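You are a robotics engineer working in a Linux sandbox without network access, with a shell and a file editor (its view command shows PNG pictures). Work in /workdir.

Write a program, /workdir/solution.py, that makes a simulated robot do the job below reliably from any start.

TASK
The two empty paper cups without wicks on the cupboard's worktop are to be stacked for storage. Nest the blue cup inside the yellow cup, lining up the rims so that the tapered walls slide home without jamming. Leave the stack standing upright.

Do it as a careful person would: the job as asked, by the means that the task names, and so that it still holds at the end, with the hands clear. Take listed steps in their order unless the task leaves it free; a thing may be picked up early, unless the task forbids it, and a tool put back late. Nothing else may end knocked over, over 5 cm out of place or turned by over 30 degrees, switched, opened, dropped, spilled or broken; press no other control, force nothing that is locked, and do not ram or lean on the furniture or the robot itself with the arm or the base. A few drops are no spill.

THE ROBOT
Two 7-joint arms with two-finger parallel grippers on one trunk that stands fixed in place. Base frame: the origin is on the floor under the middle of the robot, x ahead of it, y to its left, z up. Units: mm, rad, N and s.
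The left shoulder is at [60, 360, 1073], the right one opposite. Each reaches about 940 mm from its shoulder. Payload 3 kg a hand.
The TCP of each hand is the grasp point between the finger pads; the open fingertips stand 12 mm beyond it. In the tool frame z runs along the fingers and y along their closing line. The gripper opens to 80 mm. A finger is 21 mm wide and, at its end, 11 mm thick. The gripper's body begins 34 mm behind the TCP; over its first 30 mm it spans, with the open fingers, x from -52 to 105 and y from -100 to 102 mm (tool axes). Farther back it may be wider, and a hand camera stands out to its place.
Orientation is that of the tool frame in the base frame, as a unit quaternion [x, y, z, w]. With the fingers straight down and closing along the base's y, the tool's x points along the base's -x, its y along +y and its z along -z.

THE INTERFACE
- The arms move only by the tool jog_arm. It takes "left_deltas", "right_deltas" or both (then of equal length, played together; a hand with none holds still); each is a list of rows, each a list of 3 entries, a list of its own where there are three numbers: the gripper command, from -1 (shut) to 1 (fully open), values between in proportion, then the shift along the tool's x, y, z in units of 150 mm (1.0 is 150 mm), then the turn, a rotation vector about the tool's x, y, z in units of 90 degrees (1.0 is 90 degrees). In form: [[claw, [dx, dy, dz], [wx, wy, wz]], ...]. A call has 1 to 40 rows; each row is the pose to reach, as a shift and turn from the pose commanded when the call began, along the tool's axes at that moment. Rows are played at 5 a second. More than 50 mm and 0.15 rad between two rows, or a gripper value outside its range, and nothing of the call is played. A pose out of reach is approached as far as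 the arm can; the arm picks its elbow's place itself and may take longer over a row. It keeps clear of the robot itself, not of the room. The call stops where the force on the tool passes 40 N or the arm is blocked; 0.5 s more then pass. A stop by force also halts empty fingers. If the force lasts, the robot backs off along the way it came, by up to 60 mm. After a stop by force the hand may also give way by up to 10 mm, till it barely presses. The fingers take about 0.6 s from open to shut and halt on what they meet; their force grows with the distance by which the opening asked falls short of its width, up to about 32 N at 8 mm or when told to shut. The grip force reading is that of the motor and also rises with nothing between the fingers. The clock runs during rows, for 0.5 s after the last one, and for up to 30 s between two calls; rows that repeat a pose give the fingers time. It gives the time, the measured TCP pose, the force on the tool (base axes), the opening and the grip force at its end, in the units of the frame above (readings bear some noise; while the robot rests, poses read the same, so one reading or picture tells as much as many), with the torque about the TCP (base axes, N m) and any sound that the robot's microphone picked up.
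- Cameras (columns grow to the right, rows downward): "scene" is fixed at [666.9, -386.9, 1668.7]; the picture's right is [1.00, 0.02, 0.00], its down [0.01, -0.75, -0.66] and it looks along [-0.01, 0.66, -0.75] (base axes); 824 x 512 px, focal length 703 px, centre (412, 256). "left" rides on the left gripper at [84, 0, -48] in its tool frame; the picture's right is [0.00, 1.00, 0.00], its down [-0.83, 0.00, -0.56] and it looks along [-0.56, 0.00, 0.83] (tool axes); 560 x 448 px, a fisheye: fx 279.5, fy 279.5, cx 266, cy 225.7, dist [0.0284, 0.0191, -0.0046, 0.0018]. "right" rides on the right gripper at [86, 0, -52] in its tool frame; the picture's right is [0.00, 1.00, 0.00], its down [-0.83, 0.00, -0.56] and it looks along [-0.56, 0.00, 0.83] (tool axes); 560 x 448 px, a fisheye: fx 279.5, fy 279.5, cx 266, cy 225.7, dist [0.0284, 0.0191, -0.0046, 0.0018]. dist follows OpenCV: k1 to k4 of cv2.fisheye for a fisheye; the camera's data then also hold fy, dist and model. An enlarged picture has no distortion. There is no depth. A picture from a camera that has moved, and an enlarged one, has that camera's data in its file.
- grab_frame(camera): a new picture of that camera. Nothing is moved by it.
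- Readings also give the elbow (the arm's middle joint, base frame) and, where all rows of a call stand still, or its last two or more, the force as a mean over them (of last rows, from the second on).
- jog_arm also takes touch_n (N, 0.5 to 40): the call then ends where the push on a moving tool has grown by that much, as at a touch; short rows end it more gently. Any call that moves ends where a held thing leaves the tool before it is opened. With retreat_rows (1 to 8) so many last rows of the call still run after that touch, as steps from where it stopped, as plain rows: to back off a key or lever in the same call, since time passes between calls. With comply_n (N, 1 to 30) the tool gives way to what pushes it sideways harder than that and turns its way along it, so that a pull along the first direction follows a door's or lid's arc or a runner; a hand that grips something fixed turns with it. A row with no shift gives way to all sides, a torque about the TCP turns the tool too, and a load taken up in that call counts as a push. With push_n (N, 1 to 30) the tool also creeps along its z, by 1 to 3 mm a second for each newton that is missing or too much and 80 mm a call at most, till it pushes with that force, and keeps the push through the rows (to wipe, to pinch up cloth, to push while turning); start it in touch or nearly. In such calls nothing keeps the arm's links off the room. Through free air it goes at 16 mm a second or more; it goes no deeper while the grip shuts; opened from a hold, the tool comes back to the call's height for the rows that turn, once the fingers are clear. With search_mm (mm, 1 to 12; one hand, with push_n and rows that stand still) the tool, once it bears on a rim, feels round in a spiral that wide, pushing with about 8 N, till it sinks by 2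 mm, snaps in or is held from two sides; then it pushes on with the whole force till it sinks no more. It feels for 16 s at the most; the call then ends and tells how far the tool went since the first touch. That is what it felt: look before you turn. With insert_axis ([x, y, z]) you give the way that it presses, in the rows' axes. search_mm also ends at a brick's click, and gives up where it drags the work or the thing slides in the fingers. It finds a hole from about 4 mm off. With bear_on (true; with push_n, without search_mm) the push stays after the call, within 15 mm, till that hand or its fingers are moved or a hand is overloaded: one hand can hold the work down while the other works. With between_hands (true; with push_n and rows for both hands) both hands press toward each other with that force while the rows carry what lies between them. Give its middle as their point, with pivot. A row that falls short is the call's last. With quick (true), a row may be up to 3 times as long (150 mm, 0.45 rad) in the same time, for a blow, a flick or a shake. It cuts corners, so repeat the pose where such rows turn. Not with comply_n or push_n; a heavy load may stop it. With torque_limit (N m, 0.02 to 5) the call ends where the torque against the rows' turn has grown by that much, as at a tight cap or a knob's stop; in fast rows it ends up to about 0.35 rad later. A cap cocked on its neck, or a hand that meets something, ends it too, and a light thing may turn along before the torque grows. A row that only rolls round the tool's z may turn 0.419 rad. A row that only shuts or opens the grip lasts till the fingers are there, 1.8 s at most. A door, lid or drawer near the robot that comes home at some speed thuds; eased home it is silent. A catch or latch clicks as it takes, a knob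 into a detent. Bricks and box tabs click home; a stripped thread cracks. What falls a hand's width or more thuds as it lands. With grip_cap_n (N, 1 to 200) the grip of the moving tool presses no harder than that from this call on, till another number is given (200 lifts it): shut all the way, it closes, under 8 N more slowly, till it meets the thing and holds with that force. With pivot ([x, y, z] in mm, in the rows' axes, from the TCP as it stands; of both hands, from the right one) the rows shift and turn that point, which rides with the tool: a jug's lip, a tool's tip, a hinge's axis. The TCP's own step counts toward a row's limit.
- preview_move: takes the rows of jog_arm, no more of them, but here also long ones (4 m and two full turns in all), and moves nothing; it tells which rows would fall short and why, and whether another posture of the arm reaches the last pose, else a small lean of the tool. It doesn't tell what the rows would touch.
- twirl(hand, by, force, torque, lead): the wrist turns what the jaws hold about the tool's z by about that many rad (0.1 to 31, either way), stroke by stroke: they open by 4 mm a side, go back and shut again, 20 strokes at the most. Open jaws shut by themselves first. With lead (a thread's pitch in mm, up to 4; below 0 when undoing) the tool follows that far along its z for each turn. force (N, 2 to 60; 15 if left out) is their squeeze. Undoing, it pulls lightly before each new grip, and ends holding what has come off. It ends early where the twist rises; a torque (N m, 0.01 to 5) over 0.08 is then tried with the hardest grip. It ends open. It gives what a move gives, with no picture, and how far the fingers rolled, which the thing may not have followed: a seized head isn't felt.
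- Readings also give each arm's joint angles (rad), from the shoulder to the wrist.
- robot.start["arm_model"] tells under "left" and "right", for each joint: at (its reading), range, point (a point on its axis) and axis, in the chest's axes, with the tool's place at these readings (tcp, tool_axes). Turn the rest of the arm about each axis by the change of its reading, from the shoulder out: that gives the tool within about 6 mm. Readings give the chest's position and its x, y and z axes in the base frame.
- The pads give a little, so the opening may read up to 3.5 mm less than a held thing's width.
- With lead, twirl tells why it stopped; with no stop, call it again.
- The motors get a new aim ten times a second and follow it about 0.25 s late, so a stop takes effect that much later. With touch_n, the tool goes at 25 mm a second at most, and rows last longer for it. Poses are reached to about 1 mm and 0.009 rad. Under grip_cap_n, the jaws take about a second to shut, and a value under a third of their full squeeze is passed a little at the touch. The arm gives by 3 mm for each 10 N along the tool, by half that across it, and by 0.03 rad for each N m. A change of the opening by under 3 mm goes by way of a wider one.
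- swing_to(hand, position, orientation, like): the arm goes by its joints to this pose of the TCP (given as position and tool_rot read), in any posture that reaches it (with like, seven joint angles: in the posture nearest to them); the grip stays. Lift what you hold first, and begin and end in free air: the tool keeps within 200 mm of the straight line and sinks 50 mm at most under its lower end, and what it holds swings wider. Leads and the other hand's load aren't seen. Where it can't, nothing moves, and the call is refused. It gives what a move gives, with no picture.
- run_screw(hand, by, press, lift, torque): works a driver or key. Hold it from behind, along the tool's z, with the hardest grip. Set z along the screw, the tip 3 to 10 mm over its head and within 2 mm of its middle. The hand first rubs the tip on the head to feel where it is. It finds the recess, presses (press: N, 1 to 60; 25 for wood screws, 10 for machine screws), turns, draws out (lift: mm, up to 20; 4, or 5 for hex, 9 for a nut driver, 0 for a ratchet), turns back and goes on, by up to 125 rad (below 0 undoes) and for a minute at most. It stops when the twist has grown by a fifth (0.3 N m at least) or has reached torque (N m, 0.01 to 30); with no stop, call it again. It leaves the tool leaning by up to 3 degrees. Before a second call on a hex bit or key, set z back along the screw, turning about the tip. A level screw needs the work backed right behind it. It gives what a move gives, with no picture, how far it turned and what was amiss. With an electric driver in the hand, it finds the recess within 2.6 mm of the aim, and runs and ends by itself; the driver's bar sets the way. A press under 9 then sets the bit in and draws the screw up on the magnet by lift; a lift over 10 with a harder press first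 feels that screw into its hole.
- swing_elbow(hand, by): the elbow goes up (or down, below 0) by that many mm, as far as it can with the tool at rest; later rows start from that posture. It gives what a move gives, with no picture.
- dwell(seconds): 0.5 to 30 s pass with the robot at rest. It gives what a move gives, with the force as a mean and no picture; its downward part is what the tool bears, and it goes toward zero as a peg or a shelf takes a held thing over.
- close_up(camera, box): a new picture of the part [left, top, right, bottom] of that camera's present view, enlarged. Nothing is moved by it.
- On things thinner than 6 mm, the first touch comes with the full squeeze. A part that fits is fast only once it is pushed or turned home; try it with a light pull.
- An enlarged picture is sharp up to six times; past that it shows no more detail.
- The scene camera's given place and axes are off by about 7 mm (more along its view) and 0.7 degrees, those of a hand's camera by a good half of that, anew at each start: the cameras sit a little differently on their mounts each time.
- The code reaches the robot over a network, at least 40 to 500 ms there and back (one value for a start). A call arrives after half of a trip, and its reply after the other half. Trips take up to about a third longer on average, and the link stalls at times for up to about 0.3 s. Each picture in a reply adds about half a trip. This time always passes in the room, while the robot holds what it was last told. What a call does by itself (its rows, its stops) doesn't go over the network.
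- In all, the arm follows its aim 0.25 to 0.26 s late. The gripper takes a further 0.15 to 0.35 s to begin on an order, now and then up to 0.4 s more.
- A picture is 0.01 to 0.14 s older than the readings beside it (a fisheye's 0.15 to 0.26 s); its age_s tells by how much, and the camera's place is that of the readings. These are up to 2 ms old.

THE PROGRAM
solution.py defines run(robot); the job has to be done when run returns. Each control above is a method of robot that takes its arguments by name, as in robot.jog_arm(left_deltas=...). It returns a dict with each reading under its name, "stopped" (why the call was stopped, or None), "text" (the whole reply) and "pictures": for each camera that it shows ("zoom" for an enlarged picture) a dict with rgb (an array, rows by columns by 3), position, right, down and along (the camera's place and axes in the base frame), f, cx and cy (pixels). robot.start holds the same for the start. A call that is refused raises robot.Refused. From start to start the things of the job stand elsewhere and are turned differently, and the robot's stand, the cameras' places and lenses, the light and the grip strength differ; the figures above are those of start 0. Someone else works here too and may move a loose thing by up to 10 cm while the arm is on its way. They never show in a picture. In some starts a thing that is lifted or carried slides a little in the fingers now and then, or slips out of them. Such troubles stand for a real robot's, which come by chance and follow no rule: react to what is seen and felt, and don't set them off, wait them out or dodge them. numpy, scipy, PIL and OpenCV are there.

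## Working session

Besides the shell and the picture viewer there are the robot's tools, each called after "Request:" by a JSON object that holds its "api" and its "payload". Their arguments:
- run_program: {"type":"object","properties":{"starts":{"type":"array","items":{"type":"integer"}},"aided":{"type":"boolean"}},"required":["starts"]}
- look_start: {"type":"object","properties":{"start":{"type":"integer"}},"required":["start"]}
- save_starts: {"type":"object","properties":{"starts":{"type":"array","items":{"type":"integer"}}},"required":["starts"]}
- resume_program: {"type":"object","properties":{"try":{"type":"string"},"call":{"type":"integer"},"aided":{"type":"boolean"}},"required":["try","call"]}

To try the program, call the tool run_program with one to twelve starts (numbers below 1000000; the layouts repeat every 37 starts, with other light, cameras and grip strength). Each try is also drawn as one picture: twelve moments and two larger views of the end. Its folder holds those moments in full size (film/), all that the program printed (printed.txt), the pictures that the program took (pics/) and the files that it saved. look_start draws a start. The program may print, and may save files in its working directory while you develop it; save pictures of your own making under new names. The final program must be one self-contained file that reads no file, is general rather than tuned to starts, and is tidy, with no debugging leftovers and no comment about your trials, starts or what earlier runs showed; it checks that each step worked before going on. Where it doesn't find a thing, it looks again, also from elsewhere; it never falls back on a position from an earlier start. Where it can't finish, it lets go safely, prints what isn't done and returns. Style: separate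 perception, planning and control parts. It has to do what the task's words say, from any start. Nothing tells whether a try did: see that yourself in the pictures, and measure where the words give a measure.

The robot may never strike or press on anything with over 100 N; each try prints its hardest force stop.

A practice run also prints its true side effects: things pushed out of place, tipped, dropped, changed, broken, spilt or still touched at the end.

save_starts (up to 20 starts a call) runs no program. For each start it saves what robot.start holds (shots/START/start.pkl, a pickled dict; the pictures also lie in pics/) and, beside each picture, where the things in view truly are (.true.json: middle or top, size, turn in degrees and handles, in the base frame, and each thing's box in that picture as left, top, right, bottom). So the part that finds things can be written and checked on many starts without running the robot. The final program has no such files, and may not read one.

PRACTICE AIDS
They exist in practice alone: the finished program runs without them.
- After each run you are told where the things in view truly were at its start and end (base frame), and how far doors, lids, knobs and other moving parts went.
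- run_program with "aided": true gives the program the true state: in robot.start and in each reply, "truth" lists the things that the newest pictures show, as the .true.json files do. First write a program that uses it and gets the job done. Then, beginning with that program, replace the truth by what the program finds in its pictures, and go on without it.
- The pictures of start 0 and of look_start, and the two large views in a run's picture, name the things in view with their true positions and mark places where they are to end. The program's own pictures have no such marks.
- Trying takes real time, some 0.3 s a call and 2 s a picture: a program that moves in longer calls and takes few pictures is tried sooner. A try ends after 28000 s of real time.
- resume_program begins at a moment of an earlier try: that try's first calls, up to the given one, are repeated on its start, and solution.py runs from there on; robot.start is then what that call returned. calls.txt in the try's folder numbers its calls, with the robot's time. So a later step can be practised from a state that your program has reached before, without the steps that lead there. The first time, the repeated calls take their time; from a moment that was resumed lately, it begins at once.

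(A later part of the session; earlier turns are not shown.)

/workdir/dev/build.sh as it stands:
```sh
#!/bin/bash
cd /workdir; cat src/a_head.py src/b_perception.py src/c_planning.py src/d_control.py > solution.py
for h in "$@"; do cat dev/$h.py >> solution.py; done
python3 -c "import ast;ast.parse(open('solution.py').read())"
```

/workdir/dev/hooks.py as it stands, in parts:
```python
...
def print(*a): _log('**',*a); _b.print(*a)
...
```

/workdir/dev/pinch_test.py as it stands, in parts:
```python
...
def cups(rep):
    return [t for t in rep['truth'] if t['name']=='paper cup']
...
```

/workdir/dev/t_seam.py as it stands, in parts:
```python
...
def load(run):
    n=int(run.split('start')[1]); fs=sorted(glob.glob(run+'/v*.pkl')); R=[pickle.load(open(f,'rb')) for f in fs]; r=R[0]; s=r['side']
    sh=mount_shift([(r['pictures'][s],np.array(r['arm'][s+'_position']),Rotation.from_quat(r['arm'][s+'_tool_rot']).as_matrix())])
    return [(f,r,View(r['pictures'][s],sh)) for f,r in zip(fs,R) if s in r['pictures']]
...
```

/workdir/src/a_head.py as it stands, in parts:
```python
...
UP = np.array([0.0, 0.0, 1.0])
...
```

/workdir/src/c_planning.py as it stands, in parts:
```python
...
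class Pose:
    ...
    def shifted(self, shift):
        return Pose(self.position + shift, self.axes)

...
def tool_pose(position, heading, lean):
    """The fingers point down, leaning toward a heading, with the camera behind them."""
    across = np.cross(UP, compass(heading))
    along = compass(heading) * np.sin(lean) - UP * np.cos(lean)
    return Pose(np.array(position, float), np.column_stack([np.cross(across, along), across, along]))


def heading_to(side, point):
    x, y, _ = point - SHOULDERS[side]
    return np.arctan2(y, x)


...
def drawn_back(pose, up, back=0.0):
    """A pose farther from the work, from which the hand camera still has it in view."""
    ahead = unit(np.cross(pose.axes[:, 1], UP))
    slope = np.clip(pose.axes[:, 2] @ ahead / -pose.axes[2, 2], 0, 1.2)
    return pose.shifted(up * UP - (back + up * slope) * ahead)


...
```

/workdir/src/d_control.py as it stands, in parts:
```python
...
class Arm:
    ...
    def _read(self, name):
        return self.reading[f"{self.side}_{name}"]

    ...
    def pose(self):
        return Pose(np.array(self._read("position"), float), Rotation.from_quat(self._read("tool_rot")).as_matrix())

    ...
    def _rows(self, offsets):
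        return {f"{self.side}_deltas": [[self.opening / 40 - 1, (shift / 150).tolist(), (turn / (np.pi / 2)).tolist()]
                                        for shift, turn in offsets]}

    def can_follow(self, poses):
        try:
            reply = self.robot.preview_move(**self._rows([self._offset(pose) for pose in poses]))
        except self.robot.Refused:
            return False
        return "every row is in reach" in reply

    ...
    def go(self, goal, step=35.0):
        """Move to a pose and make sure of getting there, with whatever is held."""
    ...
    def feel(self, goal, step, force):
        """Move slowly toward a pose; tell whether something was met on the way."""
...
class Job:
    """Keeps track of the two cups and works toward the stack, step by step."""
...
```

```bash
cd /workdir && cat src/b_perception.py
```

```text
# ----------------------------------------------------------------------------- perception

# The outline of an open finger's dark pad, as the hand camera sees it on the tool's y-z plane.
PAD_OUTLINE = np.array([[43, 15.5], [55, 15.5], [55, -1], [44, -10.5], [36.2, -10.5], [36.2, 3]])
TOPPLED_AXES = [unit(compass(heading) + 0.12 * UP) for heading in np.radians(range(0, 360, 20))] + [-UP]
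COLOUR_FRINGE = 0.3    # px by which a colour ends short of the true edge
GOOD_SCORE = 0.5
FREE = np.full(5, 0.02)
UPRIGHT = np.array([0.02, 0.02, 0.02, 100, 100])
ON_WORKTOP = np.array([0.02, 0.02, 3, 100, 100])
CENTRED = np.array([0.3, 0.3, 0.02, 100, 100])


class View:
    """A picture with its camera, whose place may be corrected by a shift along its own axes."""

    def __init__(self, picture, shift=(0.0, 0.0, 0.0)):
        self.rgb = picture["rgb"].astype(np.float32)
        self.axes = np.array([picture["right"], picture["down"], picture["along"]], float)
        self.eye = np.array(picture["position"], float) + np.array(shift) @ self.axes
        self.focal = np.array([picture["f"], picture.get("fy", picture["f"])])
        self.centre = np.array([picture["cx"], picture["cy"]])
        self.fisheye = picture.get("dist")

    def _spread(self, angle):
        """How far from the centre, in focal lengths, a ray at this angle to the axis lands."""
        if self.fisheye is None:
            return np.tan(np.minimum(angle, 1.5))
        return angle * np.polyval([*self.fisheye[::-1], 1.0], angle ** 2)

    def project(self, points):
        local = (points - self.eye) @ self.axes.T
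        off_axis = np.maximum(np.hypot(local[..., 0], local[..., 1]), 1e-9)
        scale = self._spread(np.arctan2(off_axis, local[..., 2])) / off_axis
        return local[..., :2] * scale[..., None] * self.focal + self.centre

    def ray(self, pixel):
        offset = (pixel - self.centre) / self.focal + 1e-9
        angles = np.linspace(0, 1.5, 150)
        angle = np.interp(np.linalg.norm(offset), self._spread(angles), angles)
        return np.append(unit(offset) * np.sin(angle), np.cos(angle)) @ self.axes


def sample(image, pixels, outside=np.nan):
    return map_coordinates(image, [pixels[..., 1], pixels[..., 0]], order=1, cval=outside)


def mount_shift(shots):
    """How far a hand camera sits from its given place, judged by where it sees the open pads.

    Each shot is a picture with the position and the axes of the tool.
    """
    points, normals = [], []
    for start, end in zip(PAD_OUTLINE[:-1], PAD_OUTLINE[1:]):
        along = unit(end - start)
        for share, side in product(np.linspace(0.15, 0.85, 5), (1, -1)):
            y, z = start + share * (end - start)
            points.append([0, side * y, z])
            normals.append([0, -side * along[1], along[0]])
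    points, normals = np.array(points), np.array(normals)

    best = np.zeros(3)
    for span, margin in ((12.0, 1.5), (2.4, 0.5)):
        shifts = best + np.array(list(product(np.linspace(-span, span, 13), repeat=3)))
        contrast = np.zeros(len(shifts))
        for picture, position, axes in shots:
            view = View(picture)
            brightness = np.log(cv2.GaussianBlur(view.rgb.max(axis=2), (0, 0), 1.2) + 10)
            outer, inner = (
                sample(brightness, view.project(position + (points + way * normals) @ axes.T
                                                - (shifts @ view.axes)[:, None]), outside=0)
                for way in (margin, -margin))
            contrast += np.tanh(outer - inner).sum(axis=1)
        best = shifts[np.argmax(contrast)]
    return best


class Tint:
    """Where a picture has a cup's colour (mask) and how strongly (strength)."""

    def __init__(self, view, colour):
        hue, saturation, value = np.moveaxis(cv2.cvtColor(view.rgb / 255, cv2.COLOR_RGB2HSV), 2, 0)
        red, green, blue = np.moveaxis(view.rgb, 2, 0)
        if colour == "blue":
            mask = (hue > 150) & (hue < 210) & (saturation > 0.24) & (value > 0.12)
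            strength = (green + blue) / 2 - red
        else:
            mask = (hue > 37) & (hue < 70) & (saturation + 0.012 * (hue - 45) > 0.56) & (value > 0.2)
            strength = 1.5 * green - 0.5 * red - blue
        self.mask = cv2.morphologyEx(mask.astype(np.uint8), cv2.MORPH_OPEN, np.ones((3, 3), np.uint8))
        self.strength = cv2.GaussianBlur(strength, (0, 0), 0.7)

    def blobs(self, most=6):
        """The largest patches of the colour, each as a mask."""
        count, labels, stats, _ = cv2.connectedComponentsWithStats(self.mask)
        largest = sorted(range(1, count), key=lambda k: -stats[k, cv2.CC_STAT_AREA])[:most]
        return [(labels == k).astype(np.uint8) for k in largest if stats[k, cv2.CC_STAT_AREA] > 80]

    def edges(self, pixels, normals, reach):
        """Where the colour ends along each outward normal, and whether it does so within reach."""
        steps = np.arange(-reach - 3, reach + 3.01, 0.5)
        lines = pixels[:, None] + normals[:, None] * steps[:, None]
        strength = sample(self.strength, lines)
        coloured = sample(self.mask.astype(np.float32), lines) > 0.5
        drop = np.nan_to_num(strength[:, 4:-8] - strength[:, 8:-4])
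        border = coloured[:, :-12] & ~coloured[:, 12:]
        peak = np.clip(np.argmax(drop * border, axis=1), 1, drop.shape[1] - 2)
        row = np.arange(len(pixels))
        before, top, after = (drop[row, peak + k] for k in (-1, 0, 1))
        found = border[row, peak] & (top >= np.maximum(before, after)) & (top > 8)
        offset = steps[6:-6][peak] + 0.25 * (before - after) / np.minimum(before - 2 * top + after, -1e-6)
        return pixels + normals * (offset + COLOUR_FRINGE)[:, None], found


def wall_outline(view, cup, lowest=2.0, count=24):
    """The outline of the coloured wall above a height, in pixels: foot, side, rim and side."""
    frame = axes_about(cup.axis)
    eye = frame @ (view.eye - cup.foot)
    facing = np.arctan2(eye[1], eye[0])
    half = np.arccos(np.clip((FOOT_RADIUS + TAPER * eye[2]) / np.hypot(eye[0], eye[1]), -1, 0.98))

    def ring(angle, radius, height):
        return np.column_stack(np.broadcast_arrays(radius * np.cos(angle), radius * np.sin(angle), height))

    arc = facing + half * np.linspace(-0.9, 0.9, count)
    heights = np.linspace(lowest + 4, max(68, lowest + 10), count)
    radii = FOOT_RADIUS + TAPER * heights
    bead = ring(arc, BEAD_RADIUS, BEAD_HEIGHT)
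    bead += BEAD_TUBE * unit(np.cross(ring(arc + np.pi / 2, 1.0, 0.0), eye - bead))
    curves = [ring(arc, FOOT_RADIUS + TAPER * lowest, lowest), ring(facing + half, radii, heights),
              bead[::-1], ring(facing - half, radii, heights)[::-1]]
    return view.project(cup.foot + np.array(curves) @ frame)


def outward_normals(curves):
    tangents = unit(np.gradient(curves, axis=1))
    normals = np.stack([tangents[..., 1], -tangents[..., 0]], axis=-1)
    return normals * np.sign(((curves - curves.mean(axis=(0, 1))) * normals).sum())


def filled(view, curves):
    """The mask of what an outline encloses."""
    corners = np.clip(curves.reshape(-1, 2), -5000, 5000).round().astype(np.int32)
    return cv2.fillPoly(np.zeros(view.rgb.shape[:2], np.uint8), [corners], 1)


def agreement(view, tint, curves, tolerance):
    """The share of an outline that lies on the colour's edge, times the share of it that is filled."""
    inside = filled(view, curves)
    pixels, normals = curves.reshape(-1, 2), outward_normals(curves).reshape(-1, 2)
    edges, found = tint.edges(pixels, normals, 4)
    matched = found & (np.linalg.norm(edges - pixels, axis=1) < max(1.2, tolerance))
    too_thin = sample(inside, pixels - 5 * normals, outside=1) < 0.5
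    lengths = np.linalg.norm(np.gradient(curves, axis=1), axis=2).ravel() * ~too_thin
    in_picture = np.isfinite(sample(tint.strength, pixels))
    expected = max(lengths[in_picture].sum(), 0.7 * lengths.sum(), 40)
    return lengths[matched].sum() / expected * (inside & tint.mask).sum() / max(inside.sum(), 1)


def soften(gaps):
    """Gaps whose squares grow only linearly beyond half a pixel, so that stray edges weigh little."""
    return gaps / (1 + (2 * gaps) ** 2) ** 0.25


def fit_cup(view, tint, guess, ties, lowest=2.0):
    """Shift and tilt a guessed cup till its outline lies on the colour's edges.

    The ties tell how firmly the guess is kept along x, y and z and in its two tilts.
    """
    sideways = axes_about(guess.axis)[:2]

    def placed(change):
        axis = unit(guess.axis + change[3:] @ sideways / CUP_HEIGHT)
        return Cup(guess.middle + change[:3] - axis * CUP_HEIGHT / 2, axis)

    def misfit(change, edges, normals, found):
        gaps = (wall_outline(view, placed(change), lowest).reshape(-1, 2) - edges) * normals
        return gaps.sum(axis=1)[found]

    change = np.zeros(5)
    pixels_per_mm = view.focal[0] / np.linalg.norm(guess.middle - view.eye)
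    for reach in np.ceil(np.maximum(np.array([12, 6, 3, 1]) * pixels_per_mm, 3)):
        curves = wall_outline(view, placed(change), lowest)
        normals = outward_normals(curves).reshape(-1, 2)
        edges, found = tint.edges(curves.reshape(-1, 2), normals, reach)
        if found.sum() < 15:
            return Cup(guess.foot, guess.axis)
        change = least_squares(
            lambda trial: np.append(soften(misfit(trial, edges, normals, found)), ties * trial),
            change, method="lm", max_nfev=60).x
    cup = placed(change)
    cup.score = agreement(view, tint, wall_outline(view, cup, lowest), 0.7 * pixels_per_mm)
    return cup


def guess_cup(view, blob, axis):
    """A cup with this axis, placed to cover a blob; its score is their overlap."""
    moments = cv2.moments(blob)
    centroid = np.array([moments["m10"], moments["m01"]]) / moments["m00"]
    aim, distance = centroid, view.focal[0] * np.sqrt(3000 / moments["m00"])
    for _ in range(5):
        cup = Cup(view.eye + distance * view.ray(aim) - axis * CUP_HEIGHT / 2, axis)
        curves = wall_outline(view, cup)
        shape = cv2.moments(curves.reshape(-1, 2).astype(np.float32))
        if shape["m00"] < 1:
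            return cup
        aim = aim + centroid - np.array([shape["m10"], shape["m01"]]) / shape["m00"]
        distance = max(distance * np.clip(shape["m00"] / moments["m00"], 0.3, 3) ** 0.4, 60)
    inside = filled(view, curves)
    return Cup(cup.foot, axis, (inside & blob).sum() / (inside | blob).sum())


def within_work_area(cup):
    """Whether a cup is ahead of the robot at the height of a worktop."""
    x, y, z = cup.middle
    return x > 200 and np.hypot(x, y) < 1250 and 750 < z < 1150


def find_cup(view, colour, expected=None, worktop=None):
    """The cup of a colour that rests somewhere in the view, standing or not, or None."""
    tint = Tint(view, colour)
    blobs = tint.blobs()
    guesses = [guess_cup(view, blob, UP) for blob in blobs]
    if expected is not None and expected.upright:
        guesses.append(Cup(expected.foot, UP))
    fits = [fit_cup(view, tint, guess, UPRIGHT) for guess in guesses if within_work_area(guess)]
    if max((cup.score for cup in fits), default=0) < 0.75:
        for blob in blobs:
            guesses = [guess_cup(view, blob, axis) for axis in TOPPLED_AXES]
            guesses = [guess for guess in guesses if guess.score > 0.5 and within_work_area(guess)]
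            for guess in sorted(guesses, key=lambda cup: -cup.score)[:4]:
                cup = fit_cup(view, tint, guess, FREE)
                if cup.tilt > np.radians(60) and cup.score > 0.7:
                    fits.append(cup)
    fits = [cup for cup in fits if cup.score > GOOD_SCORE and within_work_area(cup)]
    cup = max(fits, key=lambda cup: cup.score, default=None)
    if cup is not None and cup.upright and worktop is not None and abs(cup.foot[2] - worktop) < 15:
        standing = fit_cup(view, tint, Cup(level(cup.foot) + worktop * UP, UP), ON_WORKTOP)
        return standing if standing.score > GOOD_SCORE else cup
    return cup


def find_held_cup(view, colour, expected):
    """The pose of a cup that hangs in the fingers about as expected, or None."""
    tint = Tint(view, colour)
    cup = fit_cup(view, tint, expected, FREE)
    if cup.score < 0.8:
        guesses = [cup] + [guess_cup(view, blob, expected.axis) for blob in tint.blobs(1)]
        fits = [fit_cup(view, tint, fit_cup(view, tint, guess, FREE), FREE) for guess in guesses]
        cup = max(fits + [cup], key=lambda cup: cup.score)
    return cup if cup.score > GOOD_SCORE and np.linalg.norm(cup.rim - expected.rim) < 35 else None


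def find_inner_cup(view, colour, outer):
    """The cup of a colour that stands in another one, from the band of it that shows, or None."""
    tint = Tint(view, colour)
    cup = Cup(outer.foot + UP * sum(NESTED_RISE) / 2, UP)
    for _ in range(2):
        hidden = CUP_HEIGHT - (cup.foot - outer.foot)[2]
        cup = fit_cup(view, tint, cup, CENTRED, lowest=np.clip(hidden, 2, 62))
    return cup if cup.score > GOOD_SCORE and np.linalg.norm(level(cup.foot - outer.foot)) < 20 else None
```

```bash
cd /workdir && cat src/c_planning.py
```

```text
# ------------------------------------------------------------------------------- planning

SHOULDERS = {"left": np.array([60.0, 360.0, 1073.0]), "right": np.array([60.0, -360.0, 1073.0])}
EASY_STRETCH, FULL_STRETCH = 660.0, 714.0   # from the shoulder to the wrist
PINCH_RADIUS = 32.0    # from the cup's axis to the middle of the pinched wall
PINCH_DEPTH = 6.0      # from the rim down to the TCP
CARRY_RISE = CUP_HEIGHT + 25.0
BEST_LEAN = np.radians(15)   # gives the hand camera a good view of the coloured wall


@dataclass
class Pose:
    """A pose of the tool; the columns of axes are its x, y and z."""
    position: np.ndarray
    axes: np.ndarray

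    def shifted(self, shift):
        return Pose(self.position + shift, self.axes)

    def to_base(self, cup):
        return Cup(self.position + self.axes @ cup.foot, self.axes @ cup.axis, cup.score)

    def to_tool(self, cup):
        return Cup((cup.foot - self.position) @ self.axes, cup.axis @ self.axes, cup.score)


def tool_pose(position, heading, lean):
    """The fingers point down, leaning toward a heading, with the camera behind them."""
    across = np.cross(UP, compass(heading))
    along = compass(heading) * np.sin(lean) - UP * np.cos(lean)
    return Pose(np.array(position, float), np.column_stack([np.cross(across, along), across, along]))


def heading_to(side, point):
    x, y, _ = point - SHOULDERS[side]
    return np.arctan2(y, x)


def park_pose(side):
    return tool_pose([360, np.sign(SHOULDERS[side][1]) * 400, 1260], 0.0, 0.0)


def search_poses(side):
    """Places from which a hand camera overlooks the worktop, low enough to pass under a shelf."""
    sign = np.sign(SHOULDERS[side][1])
    return [tool_pose([x, sign * y, 1130], 0.0, 0.0) for x, y in ((400, 120), (600, 120), (560, 400), (380, 450))]


def pinch_hold(lean, wall):
    """A cup in the tool frame, pinched by its left (1) or right (-1) wall with leaning fingers."""
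    up_wall, off_wall = np.array([-np.sin(lean), 0, -np.cos(lean)]), np.array([0.0, wall, 0.0])
    axis, outward = unit(up_wall - TAPER * off_wall), unit(off_wall + TAPER * up_wall)
    return Cup(-PINCH_RADIUS * outward - (CUP_HEIGHT - PINCH_DEPTH) * axis, axis)


def pose_holding(hold, cup, ahead):
    """The tool pose at which a hold coincides with a cup, the camera being behind it."""
    def frame(axis, forward):
        across = unit(np.cross(axis, forward))
        return np.column_stack([np.cross(across, axis), across, axis])

    axes = frame(cup.axis, ahead) @ frame(hold.axis, np.cross([0, 1, 0], hold.axis)).T
    return Pose(cup.foot - axes @ hold.foot, axes)


def drawn_back(pose, up, back=0.0):
    """A pose farther from the work, from which the hand camera still has it in view."""
    ahead = unit(np.cross(pose.axes[:, 1], UP))
    slope = np.clip(pose.axes[:, 2] @ ahead / -pose.axes[2, 2], 0, 1.2)
    return pose.shifted(up * UP - (back + up * slope) * ahead)


def beside(pose, way):
    """A pose as high as the given one, from which the held cup does not hide what was under it."""
    return drawn_back(pose, 60).shifted(-60 * UP + way * 100 * unit(level(pose.axes[:, 1])))


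def stretch(side, pose):
    """The least distance from the shoulder to the wrist at a pose."""
    offset = pose.position - SHOULDERS[side]
    along = offset @ pose.axes[:, 2]
    return np.hypot(along - 207, np.linalg.norm(offset - along * pose.axes[:, 2]) - 88)


def box_points(*spans):
    grids = [np.linspace(low, high, int((high - low) / 10) + 2) for low, high in spans]
    return np.array(list(product(*grids)))


# Points that fill the half-open hand, in the tool frame: fingers, knuckles, body and camera.
HAND = np.vstack([box_points((-11, 11), (-33, 33), (-12, 12)),
                  box_points((-11, 11), (-48, 48), (-34, -14)),
                  box_points((-28, 28), (-102, 102), (-50, -34)),
                  box_points((-52, 68), (-22, 22), (-60, -40)),
                  box_points((68, 112), (-22, 22), (-80, -38))])


def clearance(pose, cup):
    """The gap between the hand at a pose and a cup."""
    points = pose.position + HAND @ pose.axes.T - cup.middle
    along = points @ cup.axis
    off_axis = np.linalg.norm(points - np.outer(along, cup.axis), axis=1)
    return np.hypot(np.maximum(off_axis - BEAD_RADIUS, 0), np.maximum(abs(along) - CUP_HEIGHT / 2, 0)).min()


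@dataclass
class Plan:
    """A way to take a cup and bring it upright to a goal."""
    side: str
    hold: Cup            # the cup in the tool frame
    ahead: np.ndarray    # the way the hand faces as it takes the cup
    cost: float

    def grasp(self, cup):
        return pose_holding(self.hold, cup, self.ahead)

    def delivery(self, foot):
        return pose_holding(self.hold, Cup(foot, UP), compass(heading_to(self.side, foot)))

    def path(self, cup, goal):
        grasp, delivery = self.grasp(cup), self.delivery(goal)
        return [drawn_back(grasp, 70), grasp, grasp.shifted(CARRY_RISE * UP),
                delivery.shifted(CARRY_RISE * UP), delivery]


def strain(side, poses):
    """The cost of stretching the arm to some poses."""
    most = max(stretch(side, pose) for pose in poses)
    return np.inf if most > FULL_STRETCH else max(0, most - EASY_STRETCH) ** 2 / 60


def crowding(pose, cup):
    """The cost of coming close to a cup with the hand."""
    gap = clearance(pose, cup)
    return np.inf if gap < 4 else max(0, 25 - gap) ** 2 / 8


def pinch_plans(cup, goal, other):
    """The ways to take a standing cup to a goal, clear of the other cup."""
    plans = []
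    for side, lean, wall in product(SHOULDERS, np.radians(range(5, 56, 5)), (1, -1)):
        for swing in np.radians(range(-90, 91, 15)):
            plan = Plan(side, pinch_hold(lean, wall), compass(heading_to(side, cup.foot) + swing),
                        30 * abs(lean - BEST_LEAN) + 6 * abs(swing))
            plan.cost += strain(side, plan.path(cup, goal))
            if plan.cost < np.inf:
                plan.cost += crowding(plan.grasp(cup), other)
            if plan.cost < np.inf:
                plans.append(plan)
    return plans
```

```bash
cd /workdir && cat src/d_control.py; cat dev/hooks.py
```

```text
# -------------------------------------------------------------------------------- control

WIDE, ASTRIDE, LOOSE, SHUT = 80.0, 44.0, 26.0, 0.0   # openings of the gripper
PINCH_FORCE = 8.0
GUARD_FORCE = 4.0
SEAT_FORCE = 5.0
ROUNDS = 12


class Setback(Exception):
    """A step did not work out; the job goes on from what is seen then."""


class Arm:
    """One arm with its gripper and hand camera."""

    def __init__(self, robot, side):
        self.robot, self.side = robot, side
        self.reading = robot.start
        self.opening = WIDE
        self.pad_shots = []
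        self.camera_shift = np.zeros(3)
        self.start_view = self._view(robot.start["pictures"][side])

    def _read(self, name):
        return self.reading[f"{self.side}_{name}"]

    @property
    def pose(self):
        return Pose(np.array(self._read("position"), float), Rotation.from_quat(self._read("tool_rot")).as_matrix())

    @property
    def holding(self):
        return self.opening == SHUT and 2 < self._read("gripper_width") < 16

    def _view(self, picture):
        if self._read("gripper_width") > WIDE - 1 and len(self.pad_shots) < 2:
            self.pad_shots.append((picture, self.pose.position, self.pose.axes))
            self.camera_shift = mount_shift(self.pad_shots)
        return View(picture, self.camera_shift)

    def look(self):
        self.reading = self.robot.dwell(seconds=0.5)
        return self._view(self.robot.grab_frame(camera=self.side)["pictures"][self.side])

    def _offset(self, goal):
        """The shift and turn from the present pose to a goal, along the tool's axes."""
        pose = self.pose
        return (goal.position - pose.position) @ pose.axes, Rotation.from_matrix(pose.axes.T @ goal.axes).as_rotvec()

    def _rows(self, offsets):
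        return {f"{self.side}_deltas": [[self.opening / 40 - 1, (shift / 150).tolist(), (turn / (np.pi / 2)).tolist()]
                                        for shift, turn in offsets]}

    def can_follow(self, poses):
        try:
            reply = self.robot.preview_move(**self._rows([self._offset(pose) for pose in poses]))
        except self.robot.Refused:
            return False
        return "every row is in reach" in reply

    def move(self, goal, step=35.0, **options):
        """Go straight to a pose, by at most a step per row; tell whether the move ran to its end."""
        shift, turn = self._offset(goal)
        count = int(np.clip(np.ceil(max(np.linalg.norm(shift) / step, np.linalg.norm(turn) / 0.12)), 1, 40))
        shares = np.arange(1, count + 1) / count
        self.reading = self.robot.jog_arm(**self._rows([(shift * k, turn * k) for k in shares]), **options)
        return not self.reading["stopped"]

    def is_at(self, goal, tolerance=6.0):
        shift, turn = self._offset(goal)
        return np.linalg.norm(shift) < tolerance and np.linalg.norm(turn) < 0.05

    def go(self, goal, step=35.0):
        """Move to a pose and make sure of getting there, with whatever is held."""
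        held = self.holding
        for _ in range(2):
            self.move(goal, step)
            if held and not self.holding:
                raise Setback("the cup slipped out of the fingers")
            if self.is_at(goal):
                return
        raise Setback(f"the {self.side} arm did not get to its pose")

    def feel(self, goal, step, force):
        """Move slowly toward a pose; tell whether something was met on the way."""
        for _ in range(3):
            before = self.pose
            if self.move(goal, step, touch_n=force):
                return False
            if np.linalg.norm(self.pose.position - before.position) < 2.5:
                break
        return True

    def travel(self, goal):
        """Go a long way, changing height at the higher end so as to stay under the wall shelf."""
        rise = goal.position[2] - self.pose.position[2]
        if rise < -80:
            self.go(self.pose.shifted((rise + 50) * UP), step=45)
        elif rise > 80:
            self.go(goal.shifted((50 - rise) * UP), step=45)
        self.go(goal, step=45)

    def grip(self, opening):
        self.opening = opening
        for _ in range(3):
            self.move(self.pose, grip_cap_n=PINCH_FORCE)
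            self.reading = self.robot.dwell(seconds=0.5)
            if self.holding or abs(self._read("gripper_width") - opening) < 2:
                return


class Job:
    """Keeps track of the two cups and works toward the stack, step by step."""

    def __init__(self, robot):
        self.robot = robot
        self.arms = {side: Arm(robot, side) for side in SHOULDERS}
        self.arm = None        # the arm at work
        self.cups = {}         # where each cup was last seen at rest
        self.worktop = None    # its height, once a cup has been seen on it from close by
        self.shunned = []      # grasps at which the hand met something
        self.plan = None

    # Looking

    def note(self, view, colour):
        """Find a cup in a view and remember its place."""
        cup = find_cup(view, colour, self.cups.get(colour), self.worktop)
        if cup is not None:
            self.cups[colour] = cup
        return cup

    def scene_view(self):
        return View(self.robot.grab_frame(camera="scene")["pictures"]["scene"])

    def first_look(self):
        views = [arm.start_view for arm in self.arms.values()] + [View(self.robot.start["pictures"]["scene"])]
        for colour in ("blue", "yellow"):
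            for view in views:
                cup = find_cup(view, colour)
                if cup is not None and (colour not in self.cups or cup.score > self.cups[colour].score + 0.1):
                    self.cups[colour] = cup

    def search(self, colour):
        """Look for a cup from one place after another."""
        last = self.cups.pop(colour, None)
        if self.arm is not None and last is not None:
            heading = heading_to(self.arm.side, last.foot)
            for swing in (0.0, 0.6, -0.6):
                spot = level(last.foot) - 150 * compass(heading + swing) + UP * min(last.foot[2] + 190, 1130)
                pose = tool_pose(spot, heading + swing, BEST_LEAN)
                if self.arm.can_follow([pose]):
                    self.arm.travel(pose)
                    if self.note(self.arm.look(), colour):
                        return
        for side in SHOULDERS:
            self.arms[side].travel(park_pose(side))
        if self.note(self.scene_view(), colour):
            return
        for side in SHOULDERS:
            self.employ(side)
            for pose in filter(lambda pose: self.arm.can_follow([pose]), search_poses(side)):
                self.arm.travel(pose)
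                if self.note(self.arm.look(), colour):
                    return
        raise Setback(f"the {colour} cup was not found")

    # Taking a cup

    def employ(self, side):
        """Put one arm to work and the other out of its way."""
        if self.arm is not self.arms[side]:
            other = "left" if side == "right" else "right"
            if not self.arms[other].is_at(park_pose(other)):
                self.arms[other].travel(park_pose(other))
            self.arm = self.arms[side]

    def choose(self, plans, cup, goal):
        """The cheapest plan that the arm can carry out."""
        def cost(plan):
            grasp = plan.grasp(cup)
            shunned = any(np.linalg.norm(grasp.position - pose.position) < 25 for pose in self.shunned)
            other_arm = self.arm is not None and plan.side != self.arm.side
            return plan.cost + 40 * shunned + 15 * other_arm

        for plan in sorted(plans, key=cost)[:120:3]:
            self.employ(plan.side)
            if self.arm.can_follow(plan.path(cup, goal)):
                return plan
        raise Setback("no grasp is within reach")

    def watch(self, colour):
        """Look at the cup to be taken; tell how far it is from where it was thought to be."""
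        before = self.cups[colour]
        view = self.arm.look()
        cup = self.note(view, colour)
        return np.inf if cup is None else cup.distance_to(before)

    def take(self, colour, other, goal):
        """Pinch a standing cup that is to go to a goal."""
        for _ in range(6):
            cup = self.cups[colour]
            if not cup.upright:
                raise Setback(f"the {colour} cup has fallen over")
            self.plan = self.choose(pinch_plans(cup, goal, self.cups[other]), cup, goal)
            self.arm.travel(drawn_back(self.plan.grasp(cup), 70, 10))
            moved = self.watch(colour)
            if moved == np.inf:
                self.search(colour)
            if moved > 30:
                continue
            self.arm.opening = ASTRIDE
            if self.reach_over_wall(colour):
                self.arm.grip(SHUT)
                if not self.arm.holding:
                    raise Setback(f"the fingers missed the {colour} cup")
                return
        raise Setback(f"the {colour} cup was never where it had been seen")

    def reach_over_wall(self, colour):
        """Lower the fingers astride the cup's wall; tell whether the cup is still there."""
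        for _ in range(3):
            grasp = self.plan.grasp(self.cups[colour])
            self.arm.go(grasp.shifted(34 * UP), step=20)
            moved = self.watch(colour)
            if moved < 4:
                break
            if moved > 15:
                self.arm.go(self.arm.pose.shifted(35 * UP))
                return False
        cup = self.cups[colour]
        if self.worktop is None:
            self.worktop = cup.foot[2]
        grasp = self.plan.grasp(cup)
        if self.arm.feel(grasp, 5, GUARD_FORCE):
            self.shunned.append(grasp)
            raise Setback(f"the hand met something on its way down to the {colour} cup")
        if self.watch(colour) > 6:
            self.arm.go(grasp.shifted(70 * UP), step=15)
            return False
        if not self.arm.is_at(self.plan.grasp(self.cups[colour]), 1.5):
            self.arm.feel(self.plan.grasp(self.cups[colour]), 5, GUARD_FORCE)
        return True

    # Bringing it to its place

    def check_hold(self, colour):
        """See how the cup hangs in the fingers; return the view."""
        view = self.arm.look()
        cup = find_held_cup(view, colour, self.arm.pose.to_base(self.plan.hold))
        if cup is None or not self.arm.holding:
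            raise Setback(f"the {colour} cup is not in the fingers")
        self.plan.hold = self.arm.pose.to_tool(cup)
        return view

    def sight_yellow(self):
        """With the blue cup in hand, find the yellow one from beside its last place."""
        over = self.plan.delivery(self.cups["yellow"].foot + CARRY_RISE * UP)
        way = 1 if (self.arm.pose.position - over.position) @ over.axes[:, 1] > 0 else -1
        for pose in (beside(over, way), beside(over, -way), beside(over, 2 * way)):
            if self.arm.can_follow([pose]):
                self.arm.go(pose, step=25)
                yellow = self.note(self.check_hold("blue"), "yellow")
                if yellow is not None:
                    return
        if self.note(self.scene_view(), "yellow") is None:
            del self.cups["yellow"]
            raise Setback("the yellow cup is not to be seen")

    def line_up(self):
        """Bring the blue cup's foot just over the yellow cup's opening."""
        self.sight_yellow()
        for _ in range(6):
            yellow = self.cups["yellow"]
            if not yellow.upright:
                raise Setback("the yellow cup has fallen over")
            self.arm.go(self.plan.delivery(yellow.rim + 14 * UP), step=20)
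            seen = self.note(self.check_hold("blue"), "yellow")
            if seen is None:
                self.sight_yellow()
            if self.cups["yellow"].distance_to(yellow) < 4 and self.arm.is_at(self.plan.delivery(self.cups["yellow"].rim + 14 * UP), 4):
                return
        raise Setback("the cups could not be lined up")

    def seat(self):
        """Lower the blue cup into the yellow one and press it lightly home."""
        def sunk_to(rise):
            return self.plan.delivery(self.cups["yellow"].foot + rise * UP)

        low, high = NESTED_RISE
        caught = self.arm.feel(sunk_to(high + 3), 5, GUARD_FORCE)
        if caught and self.arm.pose.position[2] > sunk_to(CUP_HEIGHT - 20).position[2]:
            raise Setback("the blue cup caught on the yellow cup's rim")
        if not self.arm.feel(sunk_to(low - 4), 1.5, SEAT_FORCE) and self.arm.holding:
            raise Setback("the blue cup did not come to rest in the yellow one")

    def let_go(self):
        self.arm.grip(LOOSE)
        self.arm.go(self.arm.pose.shifted(45 * UP), step=12)

    def set_down(self, foot):
        """Stand the held cup on the worktop."""
        self.arm.go(self.plan.delivery(foot + CARRY_RISE * UP), step=25)
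        self.arm.go(self.plan.delivery(foot + 25 * UP), step=15)
        self.arm.feel(self.plan.delivery(foot - 8 * UP), 2, GUARD_FORCE)
        self.let_go()

    def is_stacked(self):
        """Whether the blue cup is seen at home in the standing yellow one."""
        view = self.arm.look()
        yellow = self.note(view, "yellow")
        blue = find_inner_cup(view, "blue", yellow) if yellow is not None and yellow.upright else None
        if blue is None:
            return False
        self.cups["blue"] = blue
        offset = blue.foot - yellow.foot
        return np.linalg.norm(level(offset)) < 4 and NESTED_RISE[0] < offset[2] < NESTED_RISE[1]

    # The whole job

    def attempt(self):
        for colour in ("yellow", "blue"):
            if colour not in self.cups:
                self.search(colour)
        self.take("blue", "yellow", self.cups["yellow"].foot)
        self.arm.go(self.arm.pose.shifted(CARRY_RISE * UP), step=20)
        self.line_up()
        self.seat()
        self.let_go()
        self.arm.go(drawn_back(self.arm.pose, 15, 60))
        if not self.is_stacked():
            raise Setback("the blue cup is not seen at home in the yellow one")

    def withdraw(self):
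        """Put back what is held and lift the hand clear of the cups."""
        if self.arm is None or self.worktop is None:
            return
        def rise():
            self.arm.go(self.arm.pose.shifted(max(0, self.worktop + CUP_HEIGHT + CARRY_RISE - self.arm.pose.position[2]) * UP), step=20)
        rise()
        if self.arm.holding:
            self.set_down(self.cups["blue"].foot)
            rise()

    def do(self):
        self.first_look()
        for _ in range(ROUNDS):
            try:
                self.attempt()
                return True
            except Setback as setback:
                print(f"Setback: {setback}.")
                self.withdraw()
        return False


def run(robot):
    if Job(robot).do():
        print("Done: the blue cup is nested in the yellow one.")
    else:
        print("Not done: the blue cup is not nested in the yellow one.")


# ---- development hooks
import pickle as _pk, builtins as _b
def _log(*a): _b.print(*a,file=open('log.txt','a'))
class _Rec:
    def __init__(s,r): s._r=r; s.start=r.start; s.Refused=r.Refused; s.n=0; s.last=r.start
    def __getattr__(s,name):
        f=getattr(s._r,name)
        def g(**kw):
            import inspect
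            rep=f(**kw); st=[x.function for x in inspect.stack()[1:7] if x.function not in('g','run','do','<module>')][::-1]
            if name=='grab_frame':
                s.n+=1; _pk.dump({'pictures':rep['pictures'],'truth':rep.get('truth'),'side':kw['camera'],'arm':{k:v for k,v in s.last.items() if k not in('pictures','truth','text')}},open(f'v{s.n:02d}_{st[-2]}.pkl','wb'))
                _log('  pic',s.n,[(t['centre'],t['tilt'],t['yaw']) for t in rep.get('truth') or [] if t['name']=='paper cup'])
            elif name=='preview_move':
                if 'every row is in reach' not in rep: _log('  preview',rep['text'][:200])
            else:
                s.last=rep
                if name=='jog_arm':
                    sd='left' if 'left_deltas' in kw else 'right'
                    _log(rep['time'],'>'.join(st),sd[0],rep[sd+'_position'],'F',rep[sd+'_force'],'w',rep[sd+'_gripper_width'],rep[sd+'_gripper_force'],(rep['stopped'] or '')[:90],rep.get('sound',''))
            return rep
        return g
def _wrap(name):
    f=globals()[name]
    def g(view,colour,*a):
        c=f(view,colour,*a); _log('   ',name,colour,None if c is None else (c.middle.round(1).tolist(),round(float(np.degrees(c.tilt)),1),round(float(c.score),2))); return c
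    globals()[name]=g
for _n in('find_cup','find_held_cup','find_inner_cup'): _wrap(_n)
_choose=Job.choose
def _ch(s,plans,cup,goal):
    p=_choose(s,plans,cup,goal); _log('PLAN',p.side,'lean',round(float(np.degrees(np.arctan2(-p.hold.axis[0],-p.hold.axis[2])))),'wall',-np.sign(p.hold.foot[1]),'ahead',p.ahead.round(2),'cost',round(p.cost,1)); return p
Job.choose=_ch
def print(*a): _log('**',*a); _b.print(*a)
_run=run
def run(robot): _run(_Rec(robot))
```

```bash
cd /workdir && ls runs | tail -12; ls shots | tr '\n' ' '; python3 -c "
import json,glob
f=sorted(glob.glob('shots/0/pics/*scene*.true.json'))[0]
d=json.load(open(f))
for t in (d if isinstance(d,list) else d.get('things',d)): print(str(t)[:260])
"; cut -c1-190 runs/017_start42/log.txt
```

```text
016_start0
016_start13
016_start2
016_start3
017_start116
017_start153
017_start190
017_start227
017_start42
017_start44
017_start79
017_start81
0 1 10 11 12 13 14 15 16 17 18 19 2 3 4 5 6 7 8 9 {'name': 'paper cup', 'centre': [607.0, 55.0, 950.0], 'size': [72.0, 72.0, 81.0], 'yaw': -103.0, 'tilt': 0, 'foot_top_z': [910.0, 991.0], 'box': [326, 324, 393, 409]}
{'name': 'spare cup', 'top': [730.0, 68.0, 915.0], 'size': [38.0, 38.0], 'yaw': 90.0}
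{'name': 'index card', 'centre': [715.0, 230.0, 911.0], 'size': [110.0, 70.0, 2.0], 'yaw': -91.0, 'tilt': 0, 'foot_top_z': [910.0, 912.0], 'box': [423, 244, 476, 308]}
{'name': 'index card', 'centre': [715.0, 400.0, 911.0], 'size': [110.0, 70.0, 2.0], 'yaw': -93.0, 'tilt': 0, 'foot_top_z': [910.0, 912.0], 'box': [421, 163, 469, 215]}
{'name': 'paper cup', 'centre': [730.0, 68.0, 950.0], 'size': [72.0, 72.0, 81.0], 'yaw': 90.0, 'tilt': 0, 'foot_top_z': [910.0, 991.0], 'box': [436, 315, 502, 399]}
    find_cup blue ([744.3, 119.8, 945.0], 0.0, 0.86)
    find_cup blue ([744.8, 128.7, 945.1], 0.0, 0.84)
    find_cup blue None
    find_cup yellow ([629.2, -76.3, 952.1], 0.0, 0.87)
    find_cup yellow ([631.4, -72.9, 948.4], 0.0, 0.67)
    find_cup yellow ([636.2, -88.3, 946.3], 0.0, 0.82)
4.8 _ch>choose>employ>travel>go>move r [359.5, -399.8, 1258.5] F [-0.2, 1.2, 0.0] w 79.9 0.2  
PLAN left lean 15 wall 1.0 ahead [ 0.94 -0.33  0.  ] cost 0.0
6.1 attempt>take>travel>go>move l [483.1, 207.0, 1100.5] F [0.5, -0.8, 0.7] w 79.9 0.2  
7.9 attempt>take>travel>go>move l [730.1, 159.7, 1049.6] F [0.2, -0.2, 1.0] w 79.9 0.0  
  pic 1 [([738.0, 124.0, 950.0], 0, -36.0), ([629.0, -74.0, 950.0], 0, 23.0)]
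    find_cup blue ([738.3, 122.7, 949.4], 0.0, 0.91)
10.9 attempt>take>reach_over_wall>go>move l [748.0, 154.6, 1018.1] F [0.1, -0.1, 0.2] w 44.0 0.2  
  pic 2 [([738.0, 124.0, 950.0], 0, -36.0), ([629.0, -74.0, 950.0], 0, 23.0)]
    find_cup blue ([738.0, 123.1, 949.6], 0.0, 0.93)
14.5 attempt>take>reach_over_wall>feel>move l [748.0, 150.4, 983.1] F [-0.7, 0.2, 0.1] w 44.0 0.0  
  pic 3 [([738.0, 124.0, 950.0], 0, -36.0), ([629.0, -74.0, 950.0], 0, 23.0)]
    find_cup blue ([738.0, 123.0, 949.6], 0.0, 0.95)
16.8 attempt>take>reach_over_wall>feel>move l [748.9, 153.6, 984.4] F [-0.2, 0.2, 0.0] w 44.0 0.1  
20.6 attempt>take>grip>move l [749.0, 153.8, 984.5] F [0.4, 0.6, -0.2] w 5.5 8.0  
23.5 attempt>go>move l [749.3, 156.6, 1090.5] F [0.3, -0.4, -0.8] w 5.5 8.4  
25.3 attempt>line_up>sight_yellow>go>move l [696.0, 37.7, 1092.2] F [-0.6, -0.1, -0.1] w 5.5 8.0  
  pic 4 [([677.0, 11.0, 1058.0], 0, -52.0), ([629.0, -74.0, 950.0], 0, 23.0)]
    find_held_cup blue ([676.7, 11.0, 1058.1], 0.8, 0.95)
    find_cup yellow ([628.3, -76.0, 949.7], 0.0, 0.95)
29.1 attempt>line_up>go>move l [649.4, -52.7, 1078.3] F [-0.1, 0.1, -0.5] w 5.4 7.9  
  pic 5 [([631.0, -80.0, 1044.0], 3, -52.0), ([629.0, -74.0, 950.0], 0, 23.0)]
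    find_held_cup blue ([631.3, -79.9, 1043.7], 2.8, 0.96)
    find_cup yellow ([628.8, -75.2, 949.6], 0.0, 0.86)
33.9 attempt>seat>feel>move l [647.7, -46.9, 1026.2] F [-0.5, 1.0, -0.2] w 5.4 7.5  
36.2 attempt>seat>feel>move l [647.9, -48.2, 1018.3] F [-0.5, -0.1, 0.5] w 5.3 7.7 stopped in row 8 (left hand): the force on the tool changed by as much as was asked; the c 
37.6 attempt>seat>feel>move l [647.5, -48.4, 1017.9] F [0.1, -0.4, 0.6] w 5.4 7.9 stopped in row 4 (left hand): the force on the tool changed by as much as was asked; the c 
38.7 attempt>let_go>grip>move l [647.4, -48.4, 1017.9] F [0.2, -0.1, 0.6] w 26.4 0.1  
41.2 attempt>let_go>go>move l [646.3, -50.1, 1062.9] F [-0.2, -0.5, -0.8] w 26.4 0.1  
42.9 attempt>go>move l [597.3, -13.4, 1079.4] F [0.8, 0.3, 0.0] w 26.4 0.0  
  pic 6 [([628.0, -75.0, 984.0], 0, -52.0), ([628.0, -75.0, 950.0], 0, 23.0)]
    find_cup yellow ([628.2, -75.9, 949.7], 0.0, 0.94)
    find_inner_cup blue ([628.1, -75.2, 983.6], 0.0, 0.52)
** Done: the blue cup is nested in the yellow one.
```

View /workdir/start0/pics/000_scene.png

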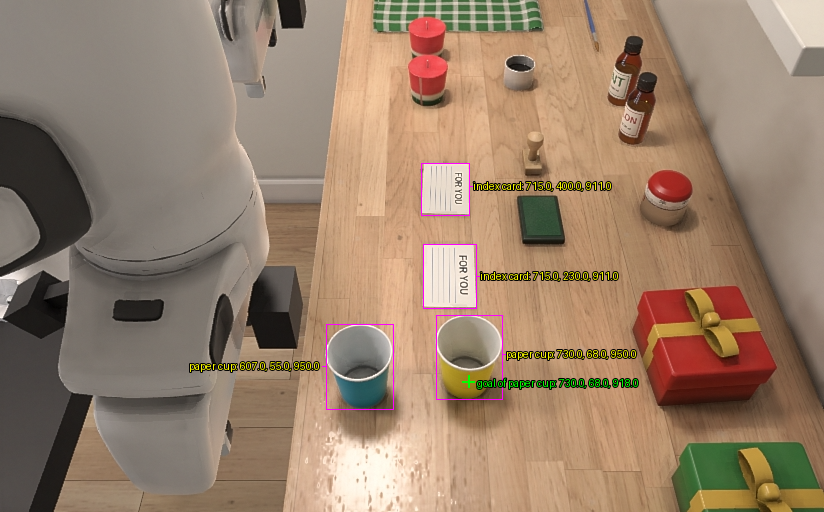

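```bash
cd /workdir && cat > dev/press.py <<'EOF'

_att=Job.attempt
def _att2(s):
    _att(s)
    a=s.arm; b=s.cups['blue']
    h=heading_to(a.side,b.foot)
    a.opening=60
    a.go(tool_pose(b.rim+50*UP,h,0.0)); a.go(tool_pose(b.rim+18*UP,h,0.0))
    a.feel(tool_pose(b.rim+0*UP,h,0.0),1.5,1.5)
    for n in (3,6,10,15,20,28):
        a.reading=s.robot.jog_arm(**a._rows([(np.zeros(3),np.zeros(3))]*10),push_n=n)
        r=s.robot.grab_frame(camera=a.side)
        print(n,a.pose.position.round(1),a._read('force'),[(t['centre'],t['tilt']) for t in r['truth'] if t['name']=='paper cup'])
    a.go(a.pose.shifted(50*UP)); a.go(drawn_back(a.pose,15,60))
    r=s.robot.grab_frame(camera=a.side)
    print([(t['centre'],t['tilt']) for t in r['truth'] if t['name']=='paper cup'])
Job.attempt=_att2
EOF
dev/build.sh hooks press
```

```text
(no output)
```

Request:
{"api": "run_program", "payload": {"starts": [42], "aided": true}}

```text
start 42: the program ran to its end; ended at 72 s after 55 calls; force stops 0; side effects: none; picture: runs/018_start42/film.png
truly, at the start (base frame, mm): paper cup middle [738.0, 124.0, 950.0], turned -36.0 degrees; spare cup top [629.0, -74.0, 915.0], turned 23.0 degrees; paper cup middle [629.0, -74.0, 950.0], turned 23.0 degrees; index card middle [710.0, 339.0, 911.0], turned -91.0 degrees
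truly, at the end (base frame, mm): paper cup middle [629.0, -77.0, 974.0], turned -51.0 degrees; spare cup top [629.0, -77.0, 915.0], turned 17.0 degrees; paper cup middle [629.0, -77.0, 950.0], turned 17.0 degrees; box lid middle [1000.0, -1.0, 982.0], turned -89.0 degrees; index card middle [710.0, 339.0, 911.0], turned -91.0 degrees; gift box middle [1000.0, -1.0, 946.0], turned -89.0 degrees
truly, parts that move: dial turns from 0 (shut) to 355 (open) degrees: 0 at the start, 0 to 0 on the way, 0 at the end
3 [ 627.4  -78.3 1035.4] [0.0, -0.5, 3.2] [([628.0, -76.0, 983.0], 0), ([628.0, -76.0, 950.0], 0)]
6 [ 627.7  -78.7 1034.6] [0.3, 0.2, 6.0] [([628.0, -77.0, 983.0], 0), ([628.0, -77.0, 950.0], 0)]
10 [ 627.5  -78.8 1029.8] [-1.4, 0.1, 9.6] [([628.0, -77.0, 978.0], 0), ([628.0, -77.0, 950.0], 0)]
15 [ 627.6  -79.4 1025. ] [-1.0, 0.5, 15.7] [([629.0, -77.0, 973.0], 0), ([629.0, -77.0, 950.0], 0)]
20 [ 628.4  -79.8 1025.5] [-0.3, -0.6, 18.0] [([629.0, -77.0, 973.0], 0), ([629.0, -77.0, 950.0], 0)]
28 [ 628.9  -80.  1025.8] [-1.0, 0.5, 28.3] [([630.0, -78.0, 974.0], 0), ([630.0, -78.0, 950.0], 0)]
[([629.0, -77.0, 974.0], 0), ([629.0, -77.0, 950.0], 0)]
Done: the blue cup is nested in the yellow one.
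```

```bash
cd /workdir && cat > dev/press.py <<'EOF'

_att=Job.attempt
def _tr(s):
    r=s.robot.grab_frame(camera=s.arm.side)
    c=sorted([t for t in r['truth'] if t['name']=='paper cup'],key=lambda t:-t['centre'][2])
    return f"{c[0]['centre'][2]-c[1]['centre'][2]:.0f}/{(c[0]['yaw']-c[1]['yaw'])%360:.0f}" if len(c)==2 else '?'
def _att2(s):
    _att(s)
    a=s.arm; b=s.cups['blue']
    h=heading_to(a.side,b.foot)
    a.opening=60
    out=[_tr(s)]
    if not a.can_follow([tool_pose(b.rim+50*UP,h,0.0)]): print('far'); return
    a.go(tool_pose(b.rim+50*UP,h,0.0)); a.go(tool_pose(b.rim+18*UP,h,0.0))
    a.feel(tool_pose(b.rim+0*UP,h,0.0),1.5,1.5)
    for n in (6,10,14,18,22,28):
        a.reading=s.robot.jog_arm(**a._rows([(np.zeros(3),np.zeros(3))]*12),push_n=n)
        out.append(f"{n}:{_tr(s)}")
    a.go(a.pose.shifted(50*UP)); a.go(drawn_back(a.pose,15,60))
    print(*out,'end',_tr(s))
Job.attempt=_att2
EOF
dev/build.sh hooks press
```

```text
(no output)
```

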